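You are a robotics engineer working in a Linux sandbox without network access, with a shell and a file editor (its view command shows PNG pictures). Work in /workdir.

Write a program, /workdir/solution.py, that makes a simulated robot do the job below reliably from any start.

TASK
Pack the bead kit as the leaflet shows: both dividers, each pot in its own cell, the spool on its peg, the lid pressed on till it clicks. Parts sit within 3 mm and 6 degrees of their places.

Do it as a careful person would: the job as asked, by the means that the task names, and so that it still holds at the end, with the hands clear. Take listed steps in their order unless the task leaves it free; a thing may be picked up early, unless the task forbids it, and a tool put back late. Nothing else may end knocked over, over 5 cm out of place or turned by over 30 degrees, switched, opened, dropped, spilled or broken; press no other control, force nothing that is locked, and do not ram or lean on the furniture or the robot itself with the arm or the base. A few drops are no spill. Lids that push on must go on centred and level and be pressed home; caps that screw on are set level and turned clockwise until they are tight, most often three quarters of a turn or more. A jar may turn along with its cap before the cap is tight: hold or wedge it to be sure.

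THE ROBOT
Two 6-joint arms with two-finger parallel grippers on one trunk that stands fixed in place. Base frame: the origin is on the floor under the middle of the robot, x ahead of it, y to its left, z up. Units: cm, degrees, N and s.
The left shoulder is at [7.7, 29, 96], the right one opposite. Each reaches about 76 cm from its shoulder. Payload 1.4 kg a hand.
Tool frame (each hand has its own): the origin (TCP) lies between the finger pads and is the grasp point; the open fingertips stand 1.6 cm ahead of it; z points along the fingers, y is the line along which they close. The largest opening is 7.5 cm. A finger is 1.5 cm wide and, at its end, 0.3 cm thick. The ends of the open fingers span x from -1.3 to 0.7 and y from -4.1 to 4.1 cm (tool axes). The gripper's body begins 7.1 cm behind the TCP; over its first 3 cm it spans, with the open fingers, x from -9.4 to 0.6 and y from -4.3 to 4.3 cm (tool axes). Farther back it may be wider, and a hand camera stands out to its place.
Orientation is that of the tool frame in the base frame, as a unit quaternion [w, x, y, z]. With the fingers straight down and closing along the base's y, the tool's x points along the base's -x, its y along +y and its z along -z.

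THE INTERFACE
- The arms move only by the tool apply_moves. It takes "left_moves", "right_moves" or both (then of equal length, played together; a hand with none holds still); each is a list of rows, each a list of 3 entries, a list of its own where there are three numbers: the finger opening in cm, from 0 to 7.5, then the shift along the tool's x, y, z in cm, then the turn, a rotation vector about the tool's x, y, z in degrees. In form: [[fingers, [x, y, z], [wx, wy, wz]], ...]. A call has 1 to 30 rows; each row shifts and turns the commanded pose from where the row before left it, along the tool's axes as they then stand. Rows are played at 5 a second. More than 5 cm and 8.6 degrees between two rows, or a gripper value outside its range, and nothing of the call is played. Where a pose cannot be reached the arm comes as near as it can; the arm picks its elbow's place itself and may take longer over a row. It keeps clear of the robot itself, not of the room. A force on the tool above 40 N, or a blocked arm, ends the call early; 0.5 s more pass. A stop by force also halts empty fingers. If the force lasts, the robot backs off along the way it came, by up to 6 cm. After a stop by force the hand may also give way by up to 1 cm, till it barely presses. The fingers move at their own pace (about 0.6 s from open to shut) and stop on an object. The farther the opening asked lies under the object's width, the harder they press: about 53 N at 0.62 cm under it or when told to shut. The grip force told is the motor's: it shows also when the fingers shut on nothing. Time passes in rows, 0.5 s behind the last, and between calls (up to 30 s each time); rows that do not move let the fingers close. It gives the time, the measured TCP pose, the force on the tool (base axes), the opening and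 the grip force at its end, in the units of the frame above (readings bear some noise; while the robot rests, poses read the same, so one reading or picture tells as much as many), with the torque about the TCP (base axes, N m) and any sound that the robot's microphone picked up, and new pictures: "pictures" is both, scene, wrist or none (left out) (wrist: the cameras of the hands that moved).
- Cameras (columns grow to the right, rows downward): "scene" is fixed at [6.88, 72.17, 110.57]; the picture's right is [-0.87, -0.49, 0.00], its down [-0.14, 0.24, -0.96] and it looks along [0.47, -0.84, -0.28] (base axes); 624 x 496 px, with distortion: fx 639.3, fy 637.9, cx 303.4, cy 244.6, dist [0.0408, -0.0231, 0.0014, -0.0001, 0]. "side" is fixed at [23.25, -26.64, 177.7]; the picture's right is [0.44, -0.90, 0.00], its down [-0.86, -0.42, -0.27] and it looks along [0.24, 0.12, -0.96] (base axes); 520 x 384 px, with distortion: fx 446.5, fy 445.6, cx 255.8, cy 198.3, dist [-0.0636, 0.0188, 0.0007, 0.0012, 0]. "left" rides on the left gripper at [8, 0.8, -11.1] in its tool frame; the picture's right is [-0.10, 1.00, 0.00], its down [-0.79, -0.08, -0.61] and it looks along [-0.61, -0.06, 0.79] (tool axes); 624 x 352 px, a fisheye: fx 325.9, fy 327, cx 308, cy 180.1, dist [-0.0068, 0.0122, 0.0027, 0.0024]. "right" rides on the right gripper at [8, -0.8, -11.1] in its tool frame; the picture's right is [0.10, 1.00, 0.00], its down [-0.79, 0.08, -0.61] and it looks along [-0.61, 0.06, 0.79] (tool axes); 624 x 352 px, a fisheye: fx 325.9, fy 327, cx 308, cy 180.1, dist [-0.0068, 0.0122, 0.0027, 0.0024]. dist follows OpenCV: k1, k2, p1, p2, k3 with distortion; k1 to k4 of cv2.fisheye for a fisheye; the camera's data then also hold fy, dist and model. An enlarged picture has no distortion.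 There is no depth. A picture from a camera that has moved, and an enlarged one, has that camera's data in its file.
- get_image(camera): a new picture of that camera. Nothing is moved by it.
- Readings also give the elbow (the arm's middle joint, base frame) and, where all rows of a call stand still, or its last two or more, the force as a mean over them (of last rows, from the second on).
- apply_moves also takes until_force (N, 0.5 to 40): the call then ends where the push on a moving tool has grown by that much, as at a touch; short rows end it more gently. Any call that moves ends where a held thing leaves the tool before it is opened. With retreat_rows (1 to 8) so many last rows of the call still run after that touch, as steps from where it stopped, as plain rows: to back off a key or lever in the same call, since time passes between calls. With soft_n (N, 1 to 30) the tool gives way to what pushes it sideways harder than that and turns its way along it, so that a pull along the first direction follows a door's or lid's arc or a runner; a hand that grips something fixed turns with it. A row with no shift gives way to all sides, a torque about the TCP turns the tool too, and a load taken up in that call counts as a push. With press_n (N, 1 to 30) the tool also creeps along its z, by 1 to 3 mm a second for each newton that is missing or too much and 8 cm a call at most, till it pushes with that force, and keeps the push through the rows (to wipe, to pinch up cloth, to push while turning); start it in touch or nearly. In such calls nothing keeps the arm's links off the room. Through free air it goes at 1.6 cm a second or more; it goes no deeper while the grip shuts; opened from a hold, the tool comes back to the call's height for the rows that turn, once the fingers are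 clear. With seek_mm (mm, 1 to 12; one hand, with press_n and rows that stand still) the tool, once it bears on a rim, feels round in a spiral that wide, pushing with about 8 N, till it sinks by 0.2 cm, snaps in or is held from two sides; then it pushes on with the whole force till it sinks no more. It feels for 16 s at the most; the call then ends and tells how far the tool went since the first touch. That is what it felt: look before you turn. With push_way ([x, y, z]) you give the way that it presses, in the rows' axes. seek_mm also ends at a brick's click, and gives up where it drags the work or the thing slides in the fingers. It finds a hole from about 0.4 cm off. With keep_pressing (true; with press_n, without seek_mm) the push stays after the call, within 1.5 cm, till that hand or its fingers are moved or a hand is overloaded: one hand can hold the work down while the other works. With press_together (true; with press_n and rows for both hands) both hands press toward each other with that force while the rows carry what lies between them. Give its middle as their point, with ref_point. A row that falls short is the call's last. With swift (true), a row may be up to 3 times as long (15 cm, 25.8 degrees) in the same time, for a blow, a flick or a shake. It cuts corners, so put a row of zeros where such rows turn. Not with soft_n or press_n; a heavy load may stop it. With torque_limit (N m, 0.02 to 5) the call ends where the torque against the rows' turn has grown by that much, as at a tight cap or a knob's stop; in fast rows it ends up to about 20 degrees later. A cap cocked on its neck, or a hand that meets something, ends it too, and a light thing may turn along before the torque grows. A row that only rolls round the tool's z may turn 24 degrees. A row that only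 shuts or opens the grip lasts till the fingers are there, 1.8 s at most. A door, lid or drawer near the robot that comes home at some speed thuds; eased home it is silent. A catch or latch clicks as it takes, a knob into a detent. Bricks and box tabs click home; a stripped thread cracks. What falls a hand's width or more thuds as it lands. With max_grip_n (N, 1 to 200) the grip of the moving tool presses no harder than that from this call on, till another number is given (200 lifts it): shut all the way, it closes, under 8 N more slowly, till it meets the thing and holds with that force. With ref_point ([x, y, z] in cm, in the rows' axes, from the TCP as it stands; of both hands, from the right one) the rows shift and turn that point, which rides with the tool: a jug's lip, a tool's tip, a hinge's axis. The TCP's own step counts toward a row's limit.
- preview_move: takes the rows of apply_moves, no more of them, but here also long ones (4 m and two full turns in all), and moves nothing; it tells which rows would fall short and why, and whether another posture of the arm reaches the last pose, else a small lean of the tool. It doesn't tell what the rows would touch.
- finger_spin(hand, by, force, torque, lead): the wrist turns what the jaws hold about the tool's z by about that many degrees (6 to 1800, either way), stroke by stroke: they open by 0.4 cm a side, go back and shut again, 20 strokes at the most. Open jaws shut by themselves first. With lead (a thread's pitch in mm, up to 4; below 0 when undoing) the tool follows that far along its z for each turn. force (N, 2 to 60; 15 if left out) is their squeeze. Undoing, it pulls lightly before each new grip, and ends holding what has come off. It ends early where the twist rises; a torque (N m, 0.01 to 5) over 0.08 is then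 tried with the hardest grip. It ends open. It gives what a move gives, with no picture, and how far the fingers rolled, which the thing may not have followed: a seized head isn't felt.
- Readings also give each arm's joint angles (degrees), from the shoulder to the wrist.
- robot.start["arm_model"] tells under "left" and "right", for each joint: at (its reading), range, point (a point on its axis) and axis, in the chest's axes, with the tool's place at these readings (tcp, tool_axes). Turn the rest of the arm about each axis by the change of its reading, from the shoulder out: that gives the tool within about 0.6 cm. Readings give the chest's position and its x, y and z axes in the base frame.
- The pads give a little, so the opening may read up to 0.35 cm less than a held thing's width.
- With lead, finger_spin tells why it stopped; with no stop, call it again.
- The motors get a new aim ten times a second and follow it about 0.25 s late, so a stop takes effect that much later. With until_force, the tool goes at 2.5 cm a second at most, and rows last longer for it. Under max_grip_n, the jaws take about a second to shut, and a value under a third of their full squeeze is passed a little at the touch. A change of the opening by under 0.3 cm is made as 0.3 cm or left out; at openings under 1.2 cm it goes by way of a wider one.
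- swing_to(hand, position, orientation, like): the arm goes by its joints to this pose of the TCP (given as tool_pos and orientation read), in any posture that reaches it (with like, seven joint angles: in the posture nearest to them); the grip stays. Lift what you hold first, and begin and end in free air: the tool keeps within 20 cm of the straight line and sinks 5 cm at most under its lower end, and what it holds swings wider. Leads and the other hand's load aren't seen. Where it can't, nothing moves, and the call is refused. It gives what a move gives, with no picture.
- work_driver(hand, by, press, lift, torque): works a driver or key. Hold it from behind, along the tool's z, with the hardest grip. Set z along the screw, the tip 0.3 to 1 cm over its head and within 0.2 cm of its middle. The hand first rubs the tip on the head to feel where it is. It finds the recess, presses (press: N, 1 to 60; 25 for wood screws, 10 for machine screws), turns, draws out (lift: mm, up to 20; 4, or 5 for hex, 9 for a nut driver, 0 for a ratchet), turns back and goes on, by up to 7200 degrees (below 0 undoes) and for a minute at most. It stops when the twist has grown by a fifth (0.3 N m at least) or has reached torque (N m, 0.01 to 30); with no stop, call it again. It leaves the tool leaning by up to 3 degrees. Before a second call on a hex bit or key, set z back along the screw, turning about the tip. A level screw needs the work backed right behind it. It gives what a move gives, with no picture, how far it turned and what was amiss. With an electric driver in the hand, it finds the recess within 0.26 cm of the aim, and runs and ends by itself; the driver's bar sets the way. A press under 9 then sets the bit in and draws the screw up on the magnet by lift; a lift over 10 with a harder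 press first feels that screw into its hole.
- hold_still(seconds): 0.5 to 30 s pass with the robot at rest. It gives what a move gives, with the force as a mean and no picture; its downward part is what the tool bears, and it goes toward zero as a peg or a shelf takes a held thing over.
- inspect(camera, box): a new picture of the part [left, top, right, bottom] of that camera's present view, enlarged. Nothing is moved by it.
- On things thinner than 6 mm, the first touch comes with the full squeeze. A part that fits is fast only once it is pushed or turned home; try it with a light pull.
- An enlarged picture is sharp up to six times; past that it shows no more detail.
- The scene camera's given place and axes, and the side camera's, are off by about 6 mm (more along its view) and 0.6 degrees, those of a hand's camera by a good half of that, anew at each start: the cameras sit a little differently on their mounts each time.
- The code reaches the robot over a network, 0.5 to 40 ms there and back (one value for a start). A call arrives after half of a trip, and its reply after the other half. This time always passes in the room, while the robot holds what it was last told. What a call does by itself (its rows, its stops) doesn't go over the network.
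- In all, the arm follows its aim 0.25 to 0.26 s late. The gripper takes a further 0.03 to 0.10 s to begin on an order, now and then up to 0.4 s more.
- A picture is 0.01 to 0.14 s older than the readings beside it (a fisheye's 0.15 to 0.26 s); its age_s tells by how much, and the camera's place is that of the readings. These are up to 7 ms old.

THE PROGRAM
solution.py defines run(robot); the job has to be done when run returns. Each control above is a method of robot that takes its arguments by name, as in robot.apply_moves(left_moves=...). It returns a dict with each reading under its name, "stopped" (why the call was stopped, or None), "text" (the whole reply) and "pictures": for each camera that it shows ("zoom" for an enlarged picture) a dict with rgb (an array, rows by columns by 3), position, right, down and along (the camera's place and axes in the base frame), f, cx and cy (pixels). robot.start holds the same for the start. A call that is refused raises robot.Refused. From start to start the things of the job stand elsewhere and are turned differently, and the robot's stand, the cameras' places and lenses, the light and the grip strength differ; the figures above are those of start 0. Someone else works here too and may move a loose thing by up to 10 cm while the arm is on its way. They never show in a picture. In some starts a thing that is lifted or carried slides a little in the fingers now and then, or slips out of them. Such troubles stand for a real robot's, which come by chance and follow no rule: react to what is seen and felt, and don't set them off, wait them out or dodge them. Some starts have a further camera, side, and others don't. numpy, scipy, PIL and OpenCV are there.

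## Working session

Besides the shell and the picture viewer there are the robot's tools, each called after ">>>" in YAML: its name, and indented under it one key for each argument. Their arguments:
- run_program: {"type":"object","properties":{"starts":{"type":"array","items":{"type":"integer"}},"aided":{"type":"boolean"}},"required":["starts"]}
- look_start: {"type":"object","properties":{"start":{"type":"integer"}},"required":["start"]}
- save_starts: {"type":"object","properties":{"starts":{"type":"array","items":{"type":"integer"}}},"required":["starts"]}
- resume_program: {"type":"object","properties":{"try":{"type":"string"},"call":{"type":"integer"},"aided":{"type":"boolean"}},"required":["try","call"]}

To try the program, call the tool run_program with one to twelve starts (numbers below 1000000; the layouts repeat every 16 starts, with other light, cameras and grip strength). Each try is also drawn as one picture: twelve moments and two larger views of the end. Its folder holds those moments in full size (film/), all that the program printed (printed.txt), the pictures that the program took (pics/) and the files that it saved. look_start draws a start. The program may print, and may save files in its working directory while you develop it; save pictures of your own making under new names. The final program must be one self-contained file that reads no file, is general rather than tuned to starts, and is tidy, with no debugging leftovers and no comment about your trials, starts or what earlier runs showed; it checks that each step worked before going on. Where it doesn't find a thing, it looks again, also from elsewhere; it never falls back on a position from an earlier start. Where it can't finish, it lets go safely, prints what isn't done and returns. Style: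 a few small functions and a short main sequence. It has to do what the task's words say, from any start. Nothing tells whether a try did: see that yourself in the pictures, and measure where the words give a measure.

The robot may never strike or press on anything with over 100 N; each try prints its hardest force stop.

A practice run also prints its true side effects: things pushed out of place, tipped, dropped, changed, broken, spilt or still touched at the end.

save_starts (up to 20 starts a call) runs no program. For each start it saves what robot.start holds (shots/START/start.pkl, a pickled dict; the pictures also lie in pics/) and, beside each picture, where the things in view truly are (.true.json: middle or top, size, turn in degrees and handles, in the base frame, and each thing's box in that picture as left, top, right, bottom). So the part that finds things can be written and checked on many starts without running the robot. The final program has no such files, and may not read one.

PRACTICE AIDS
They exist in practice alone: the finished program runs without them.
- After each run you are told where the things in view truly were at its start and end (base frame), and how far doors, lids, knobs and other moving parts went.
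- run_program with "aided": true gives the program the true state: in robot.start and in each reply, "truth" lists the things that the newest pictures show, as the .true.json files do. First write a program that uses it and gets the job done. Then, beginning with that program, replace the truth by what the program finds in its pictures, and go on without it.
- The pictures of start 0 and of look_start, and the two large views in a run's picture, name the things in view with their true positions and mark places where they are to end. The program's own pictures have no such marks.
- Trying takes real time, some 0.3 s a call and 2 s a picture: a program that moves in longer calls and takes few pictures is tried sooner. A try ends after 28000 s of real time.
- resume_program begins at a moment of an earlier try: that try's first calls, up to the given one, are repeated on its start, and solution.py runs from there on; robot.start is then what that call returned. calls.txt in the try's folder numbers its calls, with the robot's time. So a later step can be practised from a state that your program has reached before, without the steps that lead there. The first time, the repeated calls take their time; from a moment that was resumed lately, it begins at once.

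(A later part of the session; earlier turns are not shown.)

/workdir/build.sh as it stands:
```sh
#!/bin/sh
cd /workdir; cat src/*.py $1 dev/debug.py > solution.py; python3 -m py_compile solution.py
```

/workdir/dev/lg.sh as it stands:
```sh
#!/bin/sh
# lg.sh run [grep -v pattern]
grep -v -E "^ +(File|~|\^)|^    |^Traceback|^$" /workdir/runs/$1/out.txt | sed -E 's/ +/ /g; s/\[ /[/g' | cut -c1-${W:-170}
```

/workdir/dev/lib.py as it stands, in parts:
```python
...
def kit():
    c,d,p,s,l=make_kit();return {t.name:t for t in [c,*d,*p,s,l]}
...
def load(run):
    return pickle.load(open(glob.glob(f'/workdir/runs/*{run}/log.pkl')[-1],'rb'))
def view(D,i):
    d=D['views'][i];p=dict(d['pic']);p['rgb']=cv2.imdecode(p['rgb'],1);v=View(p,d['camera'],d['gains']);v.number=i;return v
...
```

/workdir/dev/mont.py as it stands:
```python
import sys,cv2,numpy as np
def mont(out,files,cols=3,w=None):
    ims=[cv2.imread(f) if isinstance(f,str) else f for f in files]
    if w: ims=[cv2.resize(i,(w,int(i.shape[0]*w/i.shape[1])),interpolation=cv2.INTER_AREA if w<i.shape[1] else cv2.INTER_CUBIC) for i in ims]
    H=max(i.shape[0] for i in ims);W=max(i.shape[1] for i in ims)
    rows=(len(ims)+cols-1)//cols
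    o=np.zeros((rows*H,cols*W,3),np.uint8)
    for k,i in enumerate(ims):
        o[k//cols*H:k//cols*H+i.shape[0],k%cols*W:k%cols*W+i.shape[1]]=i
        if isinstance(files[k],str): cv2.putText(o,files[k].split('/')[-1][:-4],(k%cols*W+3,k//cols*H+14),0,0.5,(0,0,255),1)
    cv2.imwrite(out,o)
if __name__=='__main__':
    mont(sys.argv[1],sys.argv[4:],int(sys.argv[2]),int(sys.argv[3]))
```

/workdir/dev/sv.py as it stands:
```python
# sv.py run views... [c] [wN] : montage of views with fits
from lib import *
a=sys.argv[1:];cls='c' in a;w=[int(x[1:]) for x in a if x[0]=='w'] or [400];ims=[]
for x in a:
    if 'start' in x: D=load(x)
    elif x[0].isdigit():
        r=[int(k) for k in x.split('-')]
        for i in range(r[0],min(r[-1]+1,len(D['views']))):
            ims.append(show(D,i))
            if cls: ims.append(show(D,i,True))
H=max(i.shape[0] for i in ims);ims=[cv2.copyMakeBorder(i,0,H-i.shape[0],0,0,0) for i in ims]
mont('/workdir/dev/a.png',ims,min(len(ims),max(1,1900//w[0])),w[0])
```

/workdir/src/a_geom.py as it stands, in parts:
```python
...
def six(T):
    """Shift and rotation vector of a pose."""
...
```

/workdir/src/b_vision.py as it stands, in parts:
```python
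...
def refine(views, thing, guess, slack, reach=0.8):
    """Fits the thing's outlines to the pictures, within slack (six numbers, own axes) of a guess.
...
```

```bash
cd /workdir && ./build.sh && cd dev && timeout 300 python3 - <<'E' 2>&1 | tail -5 | cut -c1-200
from lib import *
D=load('011_start3');K=kit()
for f in D['fits'][-60:-54]:
    v=view(D,f['view']);t=time.time();T,s=refine([v],K[f['name']],f['guess'],*f['args']);print(f['name'],six(inv(f['T'])@T),f['support'],s,time.time()-t)
E
```

```text
case [-0.01  0.00  0.01  0.03 -0.00  0.01] 0.8329621380846325 0.8392434988179669 0.03207802772521973
case [-0.02  0.02 -0.01  0.48  0.15  0.02] 0.645320197044335 0.6413043478260869 0.02992534637451172
case [-0.00 -0.00  0.00  0.01  0.00 -0.00] 0.9344827586206896 0.9344827586206896 0.025730371475219727
case [ 0.00 -0.00 -0.00 -0.02 -0.01  0.01] 0.5852272727272727 0.5880681818181818 0.025286436080932617
case [-0.00  0.00 -0.00  0.02  0.00 -0.01] 0.9815242494226328 0.9837962962962963 0.03140425682067871
```

>>> run_program:
  starts: [17,19,20,23]
  aided: true

```text
start 17: the program ran to its end; ended at 174 s after 73 calls; force stops 0; side effects: none; picture: runs/013_start17/film.png
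truly, at the start (base frame, cm): purple bead case middle [36.9, -11.7, 75.5], turned 76.0 degrees; long divider middle [36.7, 23.5, 75.8], turned -90.0 degrees; short divider middle [41.7, 23.5, 75.8], turned -90.0 degrees; pink bead pot middle [57.1, 0.9, 76.1], turned -141.0 degrees; yellow bead pot middle [37.4, -33.6, 76.1], turned -118.0 degrees; blue bead pot middle [57.9, -31.2, 76.1], turned -150.0 degrees; orange bead pot middle [47.7, -11.1, 76.1], turned -103.0 degrees; elastic cord spool middle [43.1, 7.8, 76.0], turned -77.0 degrees; clear case lid middle [54.5, 25.7, 76.7], turned 72.0 degrees
truly, at the end (base frame, cm): purple bead case middle [36.9, -11.7, 75.5], turned 76.0 degrees; long divider middle [36.7, 23.5, 75.8], turned -90.0 degrees; short divider middle [41.7, 23.5, 75.8], turned -90.0 degrees; pink bead pot middle [57.1, 0.9, 76.1], turned -141.0 degrees; yellow bead pot middle [37.4, -33.6, 76.1], turned -118.0 degrees; blue bead pot middle [57.9, -31.2, 76.1], turned -150.0 degrees; orange bead pot middle [47.7, -11.1, 76.1], turned -103.0 degrees; elastic cord spool middle [38.5, -26.5, 76.0], turned -107.0 degrees; clear case lid middle [54.5, 25.7, 76.7], turned 72.0 degrees; gift box middle [40.2, 55.5, 76.0], turned -90.0 degrees
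_case(bench, thing)
    ~~~~~~~~~^^^^^^^^^^^^^^
  File "solution.py", line 860, in turn_case
    shift(bench, case, [(0, T)])
    ~~~~~^^^^^^^^^^^^^^^^^^^^^^^
  File "solution.py", line 811, in shift
    raise Trouble(f'the {thing.name} is out of reach')
<run_path>.Trouble: the case is out of reach

start 19: the program ran to its end; ended at 800 s after 518 calls; force stops 0; side effects: kit lid is still touched; picture: runs/013_start19/film.png
truly, at the start (base frame, cm): purple bead case middle [47.2, 1.9, 75.5], turned -122.0 degrees; long divider middle [41.7, 23.5, 75.8], turned -90.0 degrees; short divider middle [46.7, 23.5, 75.8], turned -90.0 degrees; pink bead pot middle [45.1, -18.5, 76.1], turned 68.0 degrees; yellow bead pot middle [42.0, -25.3, 76.1], turned 5.0 degrees; blue bead pot middle [53.7, -23.6, 76.1], turned 95.0 degrees; orange bead pot middle [44.3, -39.0, 76.1], turned -68.0 degrees; elastic cord spool middle [35.7, -34.4, 76.0], turned -3.0 degrees; clear case lid middle [63.0, 11.2, 76.7], turned 96.0 degrees
truly, at the end (base frame, cm): purple bead case middle [42.2, 4.1, 75.5], turned -134.0 degrees; long divider middle [40.1, 1.9, 75.6], turned 46.0 degrees; short divider middle [40.1, 2.0, 75.6], turned -44.0 degrees; pink bead pot middle [43.7, 2.3, 76.5], turned 174.0 degrees; yellow bead pot middle [39.8, -1.6, 76.5], turned 36.0 degrees; blue bead pot middle [40.5, 5.9, 76.7], turned 166.0 degrees; orange bead pot middle [36.7, 2.1, 76.6], turned 34.0 degrees; elastic cord spool middle [45.7, 7.7, 76.4], turned 65.0 degrees; clear case lid middle [42.4, 4.2, 80.1], turned 46.0 degrees; leaflet middle [82.1, 0.0, 87.3], turned -90.0 degrees; gift box middle [45.2, 55.5, 76.0], turned -90.0 degrees
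e 1005, in call
    r = getattr(s.r, name)(**k)
           ~~~~~~~~~~~~^^
Refused: row 1 steps farther than a row can; nothing moved

start 20: the program ran to its end; ended at 587 s after 382 calls; force stops 0; side effects: kit orange is still touched; picture: runs/013_start20/film.png
truly, at the start (base frame, cm): purple bead case middle [37.9, 5.5, 75.5], turned 140.0 degrees; long divider middle [36.7, 33.5, 75.8], turned -90.0 degrees; short divider middle [41.7, 33.5, 75.8], turned -90.0 degrees; pink bead pot middle [49.0, -24.5, 76.1], turned 25.0 degrees; yellow bead pot middle [56.0, 14.2, 76.1], turned -85.0 degrees; blue bead pot middle [52.1, 6.8, 76.1], turned -29.0 degrees; orange bead pot middle [56.8, -12.6, 76.1], turned 47.0 degrees; elastic cord spool middle [53.4, -4.8, 76.0], turned 8.0 degrees; clear case lid middle [52.2, 32.5, 76.7], turned 91.0 degrees
truly, at the end (base frame, cm): purple bead case middle [36.8, 2.9, 75.5], turned -139.0 degrees; long divider middle [34.5, 0.9, 75.6], turned -139.0 degrees; short divider middle [34.1, 0.7, 77.0], turned 141.0 degrees; pink bead pot middle [38.3, 1.3, 76.5], turned 83.0 degrees; yellow bead pot middle [33.8, -3.2, 77.9], turned -121.0 degrees; blue bead pot middle [34.9, 4.0, 76.5], turned -52.0 degrees; orange bead pot middle [31.5, 1.4, 79.3], turned 103.0 degrees; elastic cord spool middle [53.4, -4.8, 76.0], turned 8.0 degrees; clear case lid middle [52.2, 32.5, 76.7], turned 91.0 degrees
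_round(bench, thing)
    ~~~~~~~~~~^^^^^^^^^^^^^^
  File "solution.py", line 918, in pack_round
    bench.observe(hand, thing)
    ~~~~~~~~~~~~~^^^^^^^^^^^^^
  File "solution.py", line 689, in observe
    raise Trouble('the case is not where it was')
<run_path>.Trouble: the case is not where it was

start 23: the program ran to its end; ended at 801 s after 572 calls; force stops 0; side effects: kit lid is still touched; kit long does not stay where it was left; picture: runs/013_start23/film.png
truly, at the start (base frame, cm): purple bead case middle [56.8, 2.7, 75.5], turned -110.0 degrees; long divider middle [36.7, 23.5, 75.8], turned -90.0 degrees; short divider middle [41.7, 23.5, 75.8], turned -90.0 degrees; pink bead pot middle [32.7, 12.6, 76.1], turned 117.0 degrees; yellow bead pot middle [35.3, -10.3, 76.1], turned 58.0 degrees; blue bead pot middle [41.4, -29.2, 76.1], turned 112.0 degrees; orange bead pot middle [44.9, -14.1, 76.1], turned -65.0 degrees; elastic cord spool middle [40.6, -39.9, 76.0], turned 59.0 degrees; clear case lid middle [59.4, 23.4, 76.7], turned 84.0 degrees; gift box middle [40.2, 55.5, 76.0], turned -90.0 degrees
truly, at the end (base frame, cm): purple bead case middle [41.1, 1.8, 75.5], turned -131.0 degrees; long divider middle [38.2, 0.4, 74.7], turned 76.0 degrees; short divider middle [39.1, -0.2, 75.9], turned -40.0 degrees; pink bead pot middle [43.1, 0.3, 76.5], turned 128.0 degrees; yellow bead pot middle [39.1, -4.1, 76.7], turned 88.0 degrees; blue bead pot middle [39.7, 3.2, 77.2], turned -120.0 degrees; orange bead pot middle [35.5, -1.5, 77.1], turned 1.0 degrees; elastic cord spool middle [44.5, 5.6, 76.4], turned 115.0 degrees; clear case lid middle [40.7, 1.2, 80.3], turned 44.0 degrees; leaflet middle [78.1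, -1.8, 87.3], turned -90.0 degrees
e 1005, in call
    r = getattr(s.r, name)(**k)
           ~~~~~~~~~~~~^^
Refused: row 1 steps farther than a row can; nothing moved
```

```bash
cd /workdir && W=200 dev/lg.sh 013_start19 | grep -v -E "calibrate|^ ?[0-9]+ c[0-9]+ v[0-9]+ case (left|right)" | head -75
```

```text
 36 c11 v3 case [46.50 3.50 74.00 0.00 0.00 60.00] 0.61
 48 c16 v5 tips True [8.23 0.57 -11.10 -28.54 -31.44 91.76]
 62 c21 v7 tips True [8.22 -0.62 -10.39 -30.62 -27.75 81.16]
 108 c41 v19 offsets [1.72 -0.19 0.90 -1.87 -0.22 -0.27 -3.98 0.72 0.83 4.88 -1.53 -2.26 -0.41] rms 0.82 max 2.59
 140 c52 v23 lid [62.40 10.00 73.59 0.00 0.00 96.00] 0.42
 140 c52 v23 spool [34.30 -35.70 73.59 0.00 0.00 0.00] 0.54
 140 c52 v23 pink pot [44.30 -19.50 73.59 0.00 0.00 0.00] 0.58
 140 c52 v23 yellow pot [41.10 -26.70 73.59 0.00 0.00 0.00] 0.62
 140 c52 v23 blue pot [52.70 -24.70 73.59 0.00 0.00 0.00] 0.61
 140 c52 v23 orange pot [42.30 -40.90 73.59 0.00 0.00 0.00] 0.55
 140 c52 v23 short divider [46.25 22.85 74.19 0.00 0.00 93.00] 0.56
 140 c52 v23 long divider [41.10 22.80 74.19 0.00 0.00 87.00] 0.73
 140 c52 v23 front 30.00
 140 c52 v23 case to [42.32 0.09 73.59 0.00 0.00 140.52] cost 0.23 []
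 140 c52 v23 plan case 2.53 ('left', array([42.32, 0.09, 140.52]), 'pitch', 10)
 157 c57 v24 sight case [46.68 0.64 73.64 -0.30 -0.28 -122.45] moved [0.02 0.02 0.05] score 0.68 support 0.89
 162 c59 v24 gripped 0.23 [-0.03 -0.09 -0.10 0.21 -0.09 -0.29] q [32.69 52.35 76.35 52.92 99.79 92.01]
 165 c62 v25 hold [-0.12 0.04 0.03 0.58 0.03 -0.10] 0.81
 177 c67 v25 set down [-0.01 -0.18 -0.23 -0.20 0.02 -0.22]
 220 c88 v31 plan long divider 1.10 ('left', array([40.11, 2.24, -39.10]), 'pitch', 0)
 235 c93 v32 sight long divider [41.68 22.11 74.32 -0.12 0.10 -91.12] moved [0.58 -0.69 0.13] score 0.78 support 0.68
 240 c95 v32 gripped 0.21 [-0.00 0.07 -0.08 -0.11 -0.12 0.14] q [17.00 37.60 104.52 39.42 90.07 -71.70]
 253 c103 v34 SEEN long divider [-0.53 -0.19 4.32 -11.77 -0.52 -179.48] change [-0.25 -0.03 -0.07 -0.01 -0.43 0.13] support 0.63
 253 c103 v34 AIM [-0.06 -0.58 -0.11] away [-0.47 0.15 -0.97 1.33 2.15 -0.16] taps [0.85 0.85 0.85] q [37.01 49.06 72.14 53.19 90.09 0.12]
 255 c107 v36 SEEN long divider [-0.44 0.05 4.50 -10.64 1.12 -179.62] change [-0.00 0.01 0.25 -0.24 0.76 -0.00] support 0.67
 255 c107 v36 AIM [-0.47 0.13 -0.05] away [-0.24 0.26 -1.21 1.68 0.93 -0.03] taps [0.85 0.77 0.85] q [37.01 49.06 72.14 53.07 89.41 0.12]
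 259 c112 v38 SEEN long divider [-0.68 0.00 4.27 -12.34 0.63 -179.52] change [0.01 -0.01 -0.26 0.16 -0.71 -0.01] support 0.62
 259 c112 v38 AIM [0.30 -0.01 -0.06] away [-0.47 0.39 -0.89 2.12 1.96 -0.05] taps [1.01 0.77 0.85] q [37.01 49.06 72.14 52.77 89.50 0.12]
 262 c115 v40 SEEN long divider [-0.50 0.05 4.32 -8.41 0.62 -179.77] change [-0.01 0.01 0.27 -0.28 0.50 -0.00] support 0.73
 262 c115 v40 AIM [-0.32 0.14 -0.03] away [-0.28 0.30 -1.16 0.53 0.03 -0.02] taps [1.01 0.77 0.85] q [37.11 51.01 69.20 55.60 89.81 0.22]
 264 c118 v42 SEEN long divider [-0.48 -0.00 4.14 -8.58 0.31 -179.73] change [-0.02 0.00 -0.00 0.01 -0.07 0.01] support 0.68
 264 c118 v42 AIM [-0.19 -0.03 -0.06] away [-0.30 0.24 -0.97 0.45 0.24 -0.06] taps [1.01 0.77 0.85] q [37.11 51.01 69.61 55.20 89.99 0.22]
 266 c121 v44 SEEN long divider [-0.04 0.11 1.94 4.10 -3.50 179.88] change [0.08 -0.10 -0.15 -2.10 0.00 -0.03] support 0.60
 266 c121 v44 ENDS [-4.90 -0.11 1.71 4.99 -0.11 2.16] [-2.5, 1.6, 1.2]
 268 c122 v44 down [-5.9, 5.3, 1.4]
 268 c124 v46 SEEN long divider [-0.08 0.09 1.15 -0.95 -0.04 -179.81] change [-0.05 0.01 -0.16 0.29 0.01 0.02] support 0.53
 269 c125 v46 down [0.1, -0.8, 2.7]
 269 c127 v48 SEEN long divider [-0.04 0.07 0.26 -0.92 0.82 -179.97] change [0.06 -0.01 0.15 -0.32 -0.25 0.04] support 0.46
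 275 c133 v50 SEEN long divider [0.07 -0.04 0.19 -0.44 0.44 -0.01] change [0.13 0.05 0.28 -0.45 0.26 -0.12] support 0.69
 275 c133 v50 VERIFY long divider [0.07 -0.04 0.19 -0.44 0.44 -0.01]
 275 c133 v50 case to [41.99 2.25 73.73 0.00 0.00 -131.43] cost 0.61 []
 275 c133 v50 plan case 1.88 ('left', array([41.99, 2.25, -131.43]), 'pitch', 0)
 283 c137 v51 sight case [42.24 0.50 73.82 -0.09 -0.01 140.74] moved [0.02 0.02 -0.10] score 0.58 support 0.84
 288 c139 v51 gripped 0.21 [-0.14 -0.29 0.36 0.69 -0.37 0.01] q [40.44 60.51 60.91 59.11 90.49 -86.53]
 291 c142 v52 hold [0.02 0.22 0.05 0.25 0.07 0.03] 0.91
 302 c147 v52 set down [0.24 -0.14 -0.41 -0.32 -0.49 0.33]
 307 c151 v52 plan short divider 1.95 ('left', array([39.71, 0.17, -41.76]), 'pitch', 10)
 315 c155 v53 sight short divider [46.70 22.26 74.32 -0.14 0.21 -90.75] moved [0.45 -0.59 0.13] score 0.75 support 0.88
 320 c157 v53 gripped 0.21 [-0.01 0.07 -0.29 -0.37 0.12 -0.22] q [12.13 44.50 90.99 43.97 80.12 -76.42]
 334 c165 v55 SEEN short divider [0.52 -0.10 3.66 -0.01 -6.57 0.31] change [0.29 -0.02 -0.04 -0.09 -0.69 0.36] support 0.71
 334 c165 v55 AIM [0.41 0.18 -0.38] away [-0.24 0.38 -0.46 1.06 1.15 -0.32] taps [1.01 0.77 0.85] q [39.67 45.02 81.58 38.87 89.93 0.21]
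 336 c169 v57 SEEN short divider [0.34 -0.02 3.59 -0.13 -6.44 -0.19] change [-0.03 -0.04 -0.04 -0.46 -0.19 -0.39] support 0.66
 336 c169 v57 AIM [0.10 0.11 0.17] away [-0.18 0.17 -0.40 1.05 0.99 0.19] taps [1.09 0.69 0.85] q [39.67 45.02 81.58 39.14 90.21 -0.00]
 338 c172 v59 SEEN short divider [0.09 -0.13 2.30 -2.06 -4.87 -0.00] change [0.04 -0.06 0.00 -1.82 0.47 0.25] support 0.58
 338 c172 v59 ENDS [-4.24 -0.14 1.93 4.43 -0.12 2.67] [-2.6, 1.7, 1.2]
 344 c177 v61 SEEN short divider [0.60 0.13 3.85 -0.30 -6.18 -0.06] change [-0.00 -0.01 0.00 -0.17 0.12 -0.08] support 0.63
 344 c177 v61 AIM [0.35 -0.35 0.16] away [-0.47 0.24 -0.69 1.01 0.68 0.07] taps [1.09 0.69 0.85] q [40.29 44.81 81.43 39.20 92.21 0.12]
 349 c183 v63 SEEN short divider [0.43 0.02 3.84 -0.59 -5.83 -0.01] change [-0.01 0.01 -0.01 0.05 0.01 0.12] support 0.61
 349 c183 v63 AIM [-0.00 -0.05 0.05] away [-0.26 0.21 -0.70 1.00 0.22 0.04] taps [1.17 0.69 0.85] q [40.29 44.81 81.43 39.50 91.80 0.12]
 351 c186 v65 SEEN short divider [0.02 -0.01 2.38 -0.40 -4.61 0.14] change [0.03 0.01 0.02 0.18 -0.25 0.01] support 0.56
 351 c186 v65 ENDS [-4.32 -0.02 2.03 4.36 -0.00 2.73] [-2.7, 2.6, 1.3]
 358 c191 v67 SEEN short divider [0.72 0.10 4.14 1.43 -6.48 0.41] change [-0.05 0.08 -0.01 1.54 0.13 0.33] support 0.69
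 358 c191 v67 AIM [0.34 -0.44 -0.36] away [-0.52 0.37 -0.95 -0.07 2.04 -0.48] taps [1.17 0.69 0.85] q [40.34 44.69 81.00 39.58 92.17 0.10]
 360 c195 v69 SEEN short divider [0.69 0.01 4.10 0.99 -6.29 0.12] change [-0.01 -0.01 -0.02 -0.18 0.10 -0.03] support 0.66
 360 c195 v69 AIM [0.30 -0.11 -0.12] away [-0.45 0.39 -0.92 0.13 1.62 -0.16] taps [1.17 0.69 0.85] q [40.34 44.69 81.00 39.81 91.83 -0.12]
 362 c198 v71 SEEN short divider [0.40 0.02 4.06 1.64 -5.75 0.06] change [-0.00 0.02 0.01 0.65 0.03 -0.15] support 0.67
 362 c198 v71 AIM [-0.29 -0.14 -0.08] away [-0.24 0.18 -0.92 -0.71 1.65 -0.13] taps [1.17 0.69 0.85] q [40.34 44.69 81.00 40.09 91.83 -0.12]
 363 c201 v73 SEEN short divider [0.51 -0.04 4.07 1.14 -6.04 0.18] change [0.01 -0.00 0.00 -0.30 -0.07 0.18] support 0.67
 363 c201 v73 AIM [-0.05 0.02 -0.23] away [-0.27 0.31 -0.91 -0.14 1.53 -0.23] taps [1.17 0.61 0.85] q [40.34 44.69 81.00 39.82 91.60 -0.12]
 365 c204 v75 SEEN short divider [-0.01 -0.13 2.43 -0.52 -4.04 0.31] change [0.04 -0.08 -0.00 -1.71 -0.11 -0.21] support 0.54
 365 c204 v75 ENDS [-4.35 -0.15 2.12 4.33 -0.10 2.73] [0.6, 0.8, 2.5]
 371 c209 v77 SEEN short divider [0.48 -0.04 4.21 -0.24 -6.98 -0.06] change [0.00 -0.01 0.03 -0.08 -0.69 -0.20] support 0.61
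 371 c209 v77 AIM [-0.16 0.11 0.04] away [-0.27 0.29 -0.98 1.51 1.30 0.06] taps [1.17 0.61 0.85] q [40.41 43.97 82.19 39.30 92.01 -0.30]
 374 c212 v79 SEEN short divider [-0.00 -0.03 2.26 -0.31 -3.92 0.67] change [-0.01 0.01 -0.03 -0.10 0.63 0.12] support 0.58
 374 c212 v79 ENDS [-4.34 -0.08 1.97 4.33 0.03 2.56] [-2.0, 2.1, 0.5]
```

View /workdir/runs/013_start19/film.png

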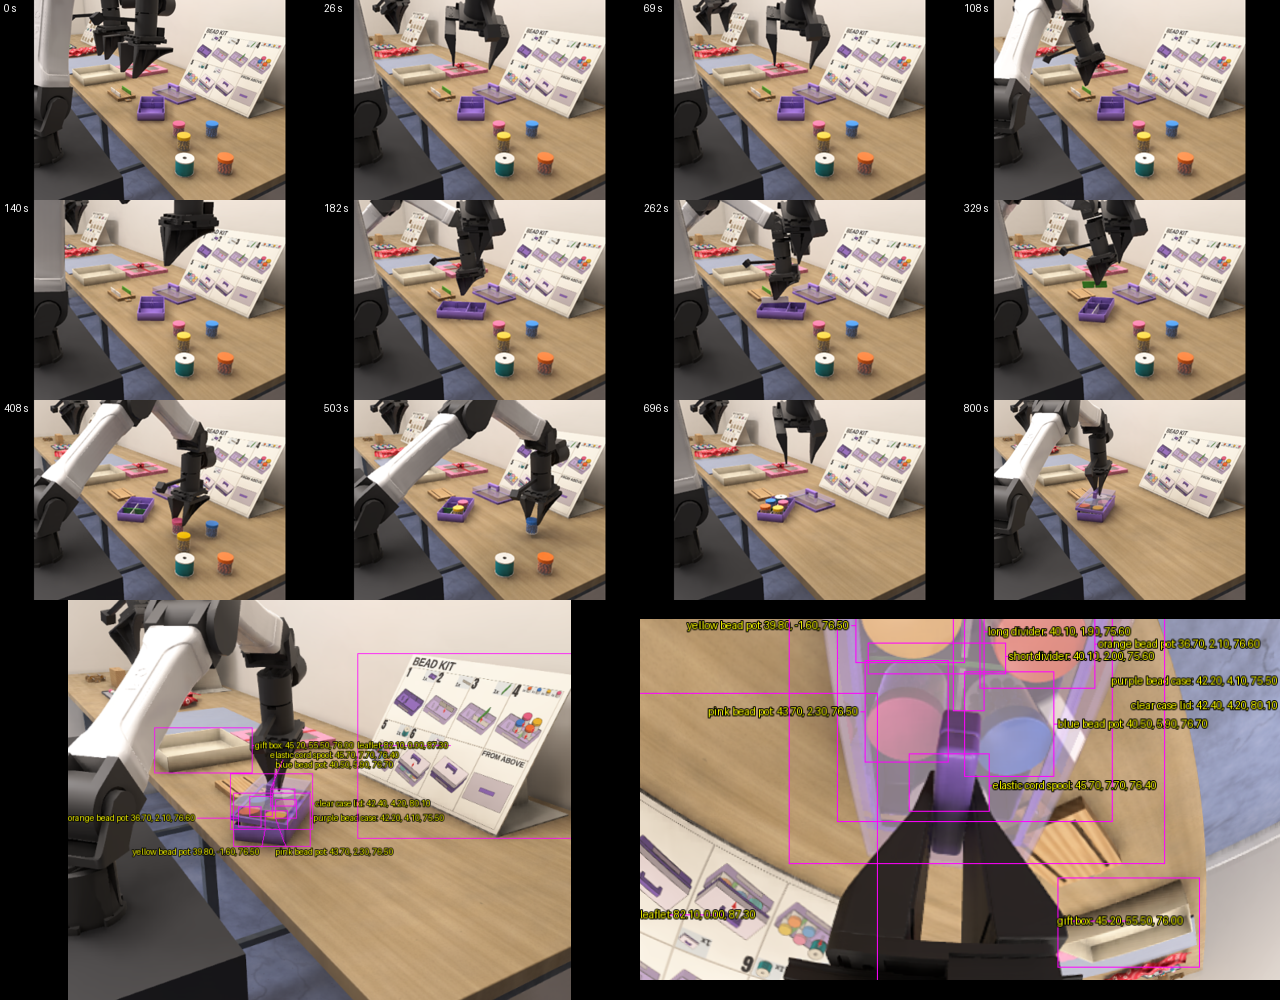

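```bash
cd /workdir && W=180 dev/lg.sh 013_start19 | grep -v -E "calibrate|^ ?[0-9]+ c[0-9]+ v[0-9]+ case (left|right)" | tail -n +76 | grep -v "SEEN.*pot" | sed 's/ taps.*//' | head -90; cd dev; python3 sv.py 013_start19 41-50 84-85 w470
```

```text
 377 c214 v79 down [-5.3, 4.6, 0.5]
 377 c216 v81 SEEN short divider [0.04 -0.01 1.47 0.41 0.35 0.46] change [-0.03 0.04 -0.02 0.52 0.32 0.37] support 0.49
 379 c217 v81 down [-1.1, 1.4, 3.0]
 379 c219 v83 SEEN short divider [0.01 -0.04 0.17 0.41 -0.78 -0.25] change [0.01 -0.04 -0.00 0.15 -0.60 -0.79] support 0.52
 384 c225 v85 SEEN short divider [0.00 -0.00 0.17 -0.16 -0.73 -0.07] change [-0.00 -0.08 0.22 0.06 -0.68 -0.45] support 0.67
 384 c225 v85 VERIFY short divider [0.00 -0.00 0.17 -0.16 -0.73 -0.07]
 384 c225 v85 plan pink pot 3.60 ('right', array([42.68, 0.63, 121.32]), 'pitch', 0)
 401 c231 v86 sight pink pot [43.41 -20.48 73.30 -0.05 0.11 13.15] moved [-0.89 -0.98 -0.29] score 0.94 support 0.83
 406 c233 v86 gripped 3.56 [-0.03 -0.12 -0.10 -0.00 -0.21 0.07] q [18.42 45.80 85.31 42.58 91.41 3.23]
 419 c241 v88 AIM [-0.46 -2.07 -0.04] away [-0.63 0.45 -1.06 1.83 7.63 0.02]
 424 c244 v90 AIM [-1.07 0.87 1.31] away [0.28 -0.16 -0.84 -2.62 -5.09 -1.28]
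 428 c247 v92 AIM [0.10 0.61 0.31] away [-0.29 -0.60 -1.31 -1.72 1.54 -0.30]
 434 c254 v94 AIM [0.50 0.25 -0.26] away [-0.47 -0.61 -1.32 -1.90 1.85 0.27]
 435 c257 v96 AIM [0.01 0.36 -0.56] away [-0.26 -0.46 -1.33 -1.66 1.34 0.56]
 439 c261 v98 low miss [-0.24 0.20 1.28]
 447 c267 v98 down [-0.09 0.10 0.17 2.20 0.34 0.48]
 452 c273 v100 VERIFY pink pot [-0.25 0.17 0.14 0.07 0.55 -0.17]
 452 c273 v100 plan yellow pot 2.26 ('right', array([39.49, -2.89, 46.22]), 'pitch', 0)
 460 c277 v101 sight yellow pot [39.77 -27.48 73.33 -0.03 0.06 13.43] moved [-1.33 -0.78 -0.26] score 0.94 support 0.81
 466 c279 v101 gripped 3.56 [0.17 0.04 -0.14 -0.22 0.19 -0.26] q [9.41 36.89 101.53 34.80 91.60 -5.72]
 478 c287 v103 AIM [0.37 -0.18 -0.17] away [-0.47 -0.32 -0.79 -0.51 1.05 0.17]
 479 c290 v105 AIM [0.10 -0.14 -0.16] away [-0.38 -0.26 -0.86 -0.36 0.84 0.17]
 483 c294 v107 low miss [0.01 -0.07 -0.03]
 485 c295 v107 down [-0.14 -0.01 -0.11 -0.13 0.18 -0.03]
 490 c301 v109 VERIFY yellow pot [0.86 0.05 0.16 0.97 -13.64 1.69]
 490 c301 v109 plan blue pot 3.89 ('right', array([39.47, 3.71, 91.31]), 'pitch', 10)
 496 c305 v110 sight blue pot [51.99 -26.48 73.38 -0.28 -0.19 14.07] moved [-0.71 -1.78 -0.21] score 0.90 support 0.85
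 502 c307 v110 gripped 3.56 [-0.12 -0.05 0.07 0.03 0.03 0.04] q [8.84 50.93 74.13 38.23 90.00 -7.14]
 514 c315 v112 AIM [-2.62 0.00 1.19] away [0.38 0.51 -1.52 -0.04 -0.41 -1.16]
 517 c318 v114 AIM [0.30 -0.46 1.26] away [-0.52 -0.17 -0.63 -1.71 1.88 -1.18]
 520 c322 v116 AIM [0.19 0.02 0.19] away [-0.28 -0.29 -0.70 -1.98 1.26 -0.19]
 524 c326 v118 low miss [0.03 -1.11 0.76]
 529 c330 v118 down [0.28 -0.31 0.24 -1.25 1.71 0.42]
 534 c336 v120 VERIFY blue pot [-0.60 -0.19 0.14 -0.08 1.13 1.27]
 534 c336 v120 plan orange pot 2.54 ('right', array([36.48, 0.50, 91.31]), 'pitch', 0)
 542 c340 v121 sight orange pot [41.15 -41.68 73.45 -0.16 -0.01 -15.05] moved [-1.15 -0.78 -0.14] score 0.91 support 0.86
 547 c342 v121 gripped 3.56 [0.06 0.01 0.12 0.11 0.10 0.00] q [-13.95 42.09 91.13 40.02 91.42 -0.86]
 560 c350 v123 AIM [0.12 -1.07 0.07] away [-0.65 -0.14 -1.06 -1.25 -1.32 -0.07]
 564 c355 v125 AIM [-0.21 -0.38 -0.28] away [-0.32 -0.18 -1.05 -1.38 -2.13 0.26]
 568 c359 v127 low miss [0.01 -0.66 -0.47]
 581 c370 v127 down [0.10 -0.13 0.35 -2.27 2.85 -0.57]
 586 c376 v129 VERIFY orange pot [-0.21 -0.25 0.14 -0.44 0.42 -0.30]
 586 c376 v129 plan spool 6.00 ('right', array([45.07, 6.73, 45.98]), 'pitch', 20)
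 597 c381 v130 sight spool [32.63 -36.35 73.98 -1.39 -0.71 -14.84] moved [-1.67 -0.65 0.40] score 0.81 support 0.67
 602 c383 v130 gripped 4.39 [0.10 -0.08 0.07 -0.06 0.29 -0.09] q [-7.91 8.90 143.29 0.11 93.67 4.42]
 617 c391 v132 SEEN spool [-0.18 -0.65 4.07 1.46 1.13 -179.40] change [-0.36 0.02 0.09 -1.31 1.71 0.01] support 0.53
 617 c391 v132 AIM [-0.86 1.79 -0.09] away [0.36 -0.57 -1.46 1.18 -0.14 -0.57]
 621 c394 v134 SEEN spool [-0.32 0.18 3.63 1.20 0.23 179.30] change [-0.03 0.00 0.04 0.23 0.07 -0.44] support 0.55
 621 c394 v134 AIM [-0.14 -0.56 -0.51] away [-0.33 -0.10 -1.03 -0.66 0.43 0.68]
 623 c398 v136 SEEN spool [-0.35 -0.03 3.64 1.20 1.17 178.87] change [0.00 0.00 -0.00 0.10 0.09 -0.69] support 0.56
 623 c398 v136 AIM [-0.08 -0.16 -1.15] away [-0.21 -0.27 -1.05 -1.09 0.00 1.11]
 635 c410 v138 SEEN spool [-0.40 0.08 3.47 1.21 0.30 178.51] change [-0.00 -0.00 0.01 -0.19 0.19 -0.88] support 0.58
 635 c410 v138 AIM [0.19 -0.51 -1.39] away [-0.32 -0.23 -0.88 -0.72 0.39 1.47]
 639 c413 v140 SEEN spool [-0.50 -0.07 3.74 1.96 0.14 179.21] change [-0.00 -0.00 -0.00 0.01 -0.01 -1.17] support 0.55
 639 c413 v140 AIM [0.17 0.06 -0.86] away [-0.28 -0.41 -1.15 -0.97 0.81 0.77]
 644 c419 v142 SEEN spool [-0.61 -0.10 3.79 2.56 2.10 178.21] change [0.10 0.04 -0.07 1.32 -0.38 -1.03] support 0.49
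 644 c419 v142 AIM [0.38 -0.11 -1.84] away [-0.33 -0.50 -1.20 -2.15 0.17 1.72]
 647 c422 v144 SEEN spool [-0.42 0.05 3.15 -1.27 1.95 -179.58] change [-0.09 -0.04 0.07 -1.13 0.29 0.15] support 0.55
 647 c422 v144 AIM [0.44 0.06 0.41] away [-0.32 -0.26 -0.55 0.29 1.46 -0.39]
 648 c425 v146 SEEN spool [-0.23 0.04 3.12 -0.52 2.16 -179.70] change [-0.00 -0.00 0.00 -0.12 0.11 -0.10] support 0.53
 648 c425 v146 AIM [0.06 0.01 0.29] away [-0.18 -0.13 -0.52 0.73 1.22 -0.27]
 652 c429 v148 SEEN spool [-0.06 -0.01 0.73 0.26 -0.80 179.63] change [-0.04 -0.03 -0.07 0.36 0.24 -0.49] support 0.26
 652 c429 v148 low miss [-0.53 0.14 0.07]
 656 c432 v148 down [-0.09 0.06 0.34 -0.81 0.12 0.14]
 662 c438 v150 SEEN spool [0.10 0.05 0.22 1.50 -0.98 1.76] change [-0.15 0.22 0.58 2.07 -0.82 1.14] support 0.42
 662 c438 v150 VERIFY spool [0.10 0.05 0.22 1.50 -0.98 1.76]
 662 c439 v151 plan lid 8 None
 662 c439 v151 plan lid 28.15 ('left', array([42.00, -14.00, -150.00]), 'pitch', 40)
 682 c446 v152 sight lid [58.39 6.97 73.76 0.24 -0.49 -84.11] moved [-4.01 -3.03 0.17] score 0.12 support 0.41
 682 c447 v153 sight lid [57.37 3.15 74.12 0.29 -0.99 -83.12] moved [-5.03 -6.85 0.53] score 0.33 support 0.50
 706 c457 v157 lid [57.40 3.80 73.73 0.00 0.00 96.00] 0.37
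 706 c457 v157 front 30.00
 706 c457 v157 plan lid 28.12 ('left', array([42.00, -14.00, -150.00]), 'pitch', 40)
 721 c462 v158 sight lid [57.55 3.04 73.89 -0.45 -0.65 -83.91] moved [0.15 -0.76 0.16] score 0.50 support 0.71
 726 c464 v158 gripped 6.34 [-0.26 0.05 0.02 0.14 -0.22 -0.21] q [30.44 56.77 68.75 22.38 113.29 31.87]
 729 c467 v159 hold [0.08 0.07 0.03 -0.11 -0.38 0.05] 0.56
 740 c472 v159 set down [-0.22 -0.06 -1.20 0.32 0.19 -0.41]
 745 c476 v159 plan lid 1.43 ('right', array([42.17, 2.39, 44.82]), 'pitch', 10)
 760 c482 v160 sight lid [42.64 -13.80 72.98 0.70 -0.76 30.70] moved [0.40 0.16 -0.75] score 0.35 support 0.57
 766 c484 v160 gripped 1.33 [-0.07 -0.01 -0.11 0.13 0.05 0.13] q [27.77 37.92 97.23 27.41 89.46 -4.80]
 768 c487 v161 hold [-0.11 0.11 0.23 -0.21 0.54 -0.17] 0.64
 787 c502 v165 sunk [0.09 0.01 0.99 -0.07 -0.20 0.05] [-4.4, -4.1, 1.1]
 788 c505 v167 press 0.50 [0.11 0.08 0.95 -0.04 -0.18 0.07] [-1.0, -0.3, 3.6]
 789 c506 v167 press 1.00 [0.13 0.13 0.90 0.08 -0.22 0.04] [3.2, 2.9, 6.3]
 791 c507 v167 press 1.50 [0.19 0.12 0.72 0.06 -0.33 0.03] [4.3, 4.7, 7.6]
 792 c508 v167 press 2.00 [0.23 0.16 0.68 0.08 -0.45 0.10] [2.4, 2.1, 8.5]
 793 c509 v167 press 2.50 [0.30 0.23 0.59 0.27 -0.56 0.14] [3.1, 3.5, 9.1]
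 794 c510 v167 press 3.00 [0.37 0.23 0.44 0.35 -0.76 0.09] [3.9, 3.2, 11.2]
 795 c511 v167 press 3.50 [0.47 0.28 0.34 0.61 -1.03 0.09] [4.6, 3.2, 12.7]
 796 c512 v167 press 4.00 [0.51 0.36 0.19 1.03 -1.17 0.08] [4.4, 2.2, 13.8]
```

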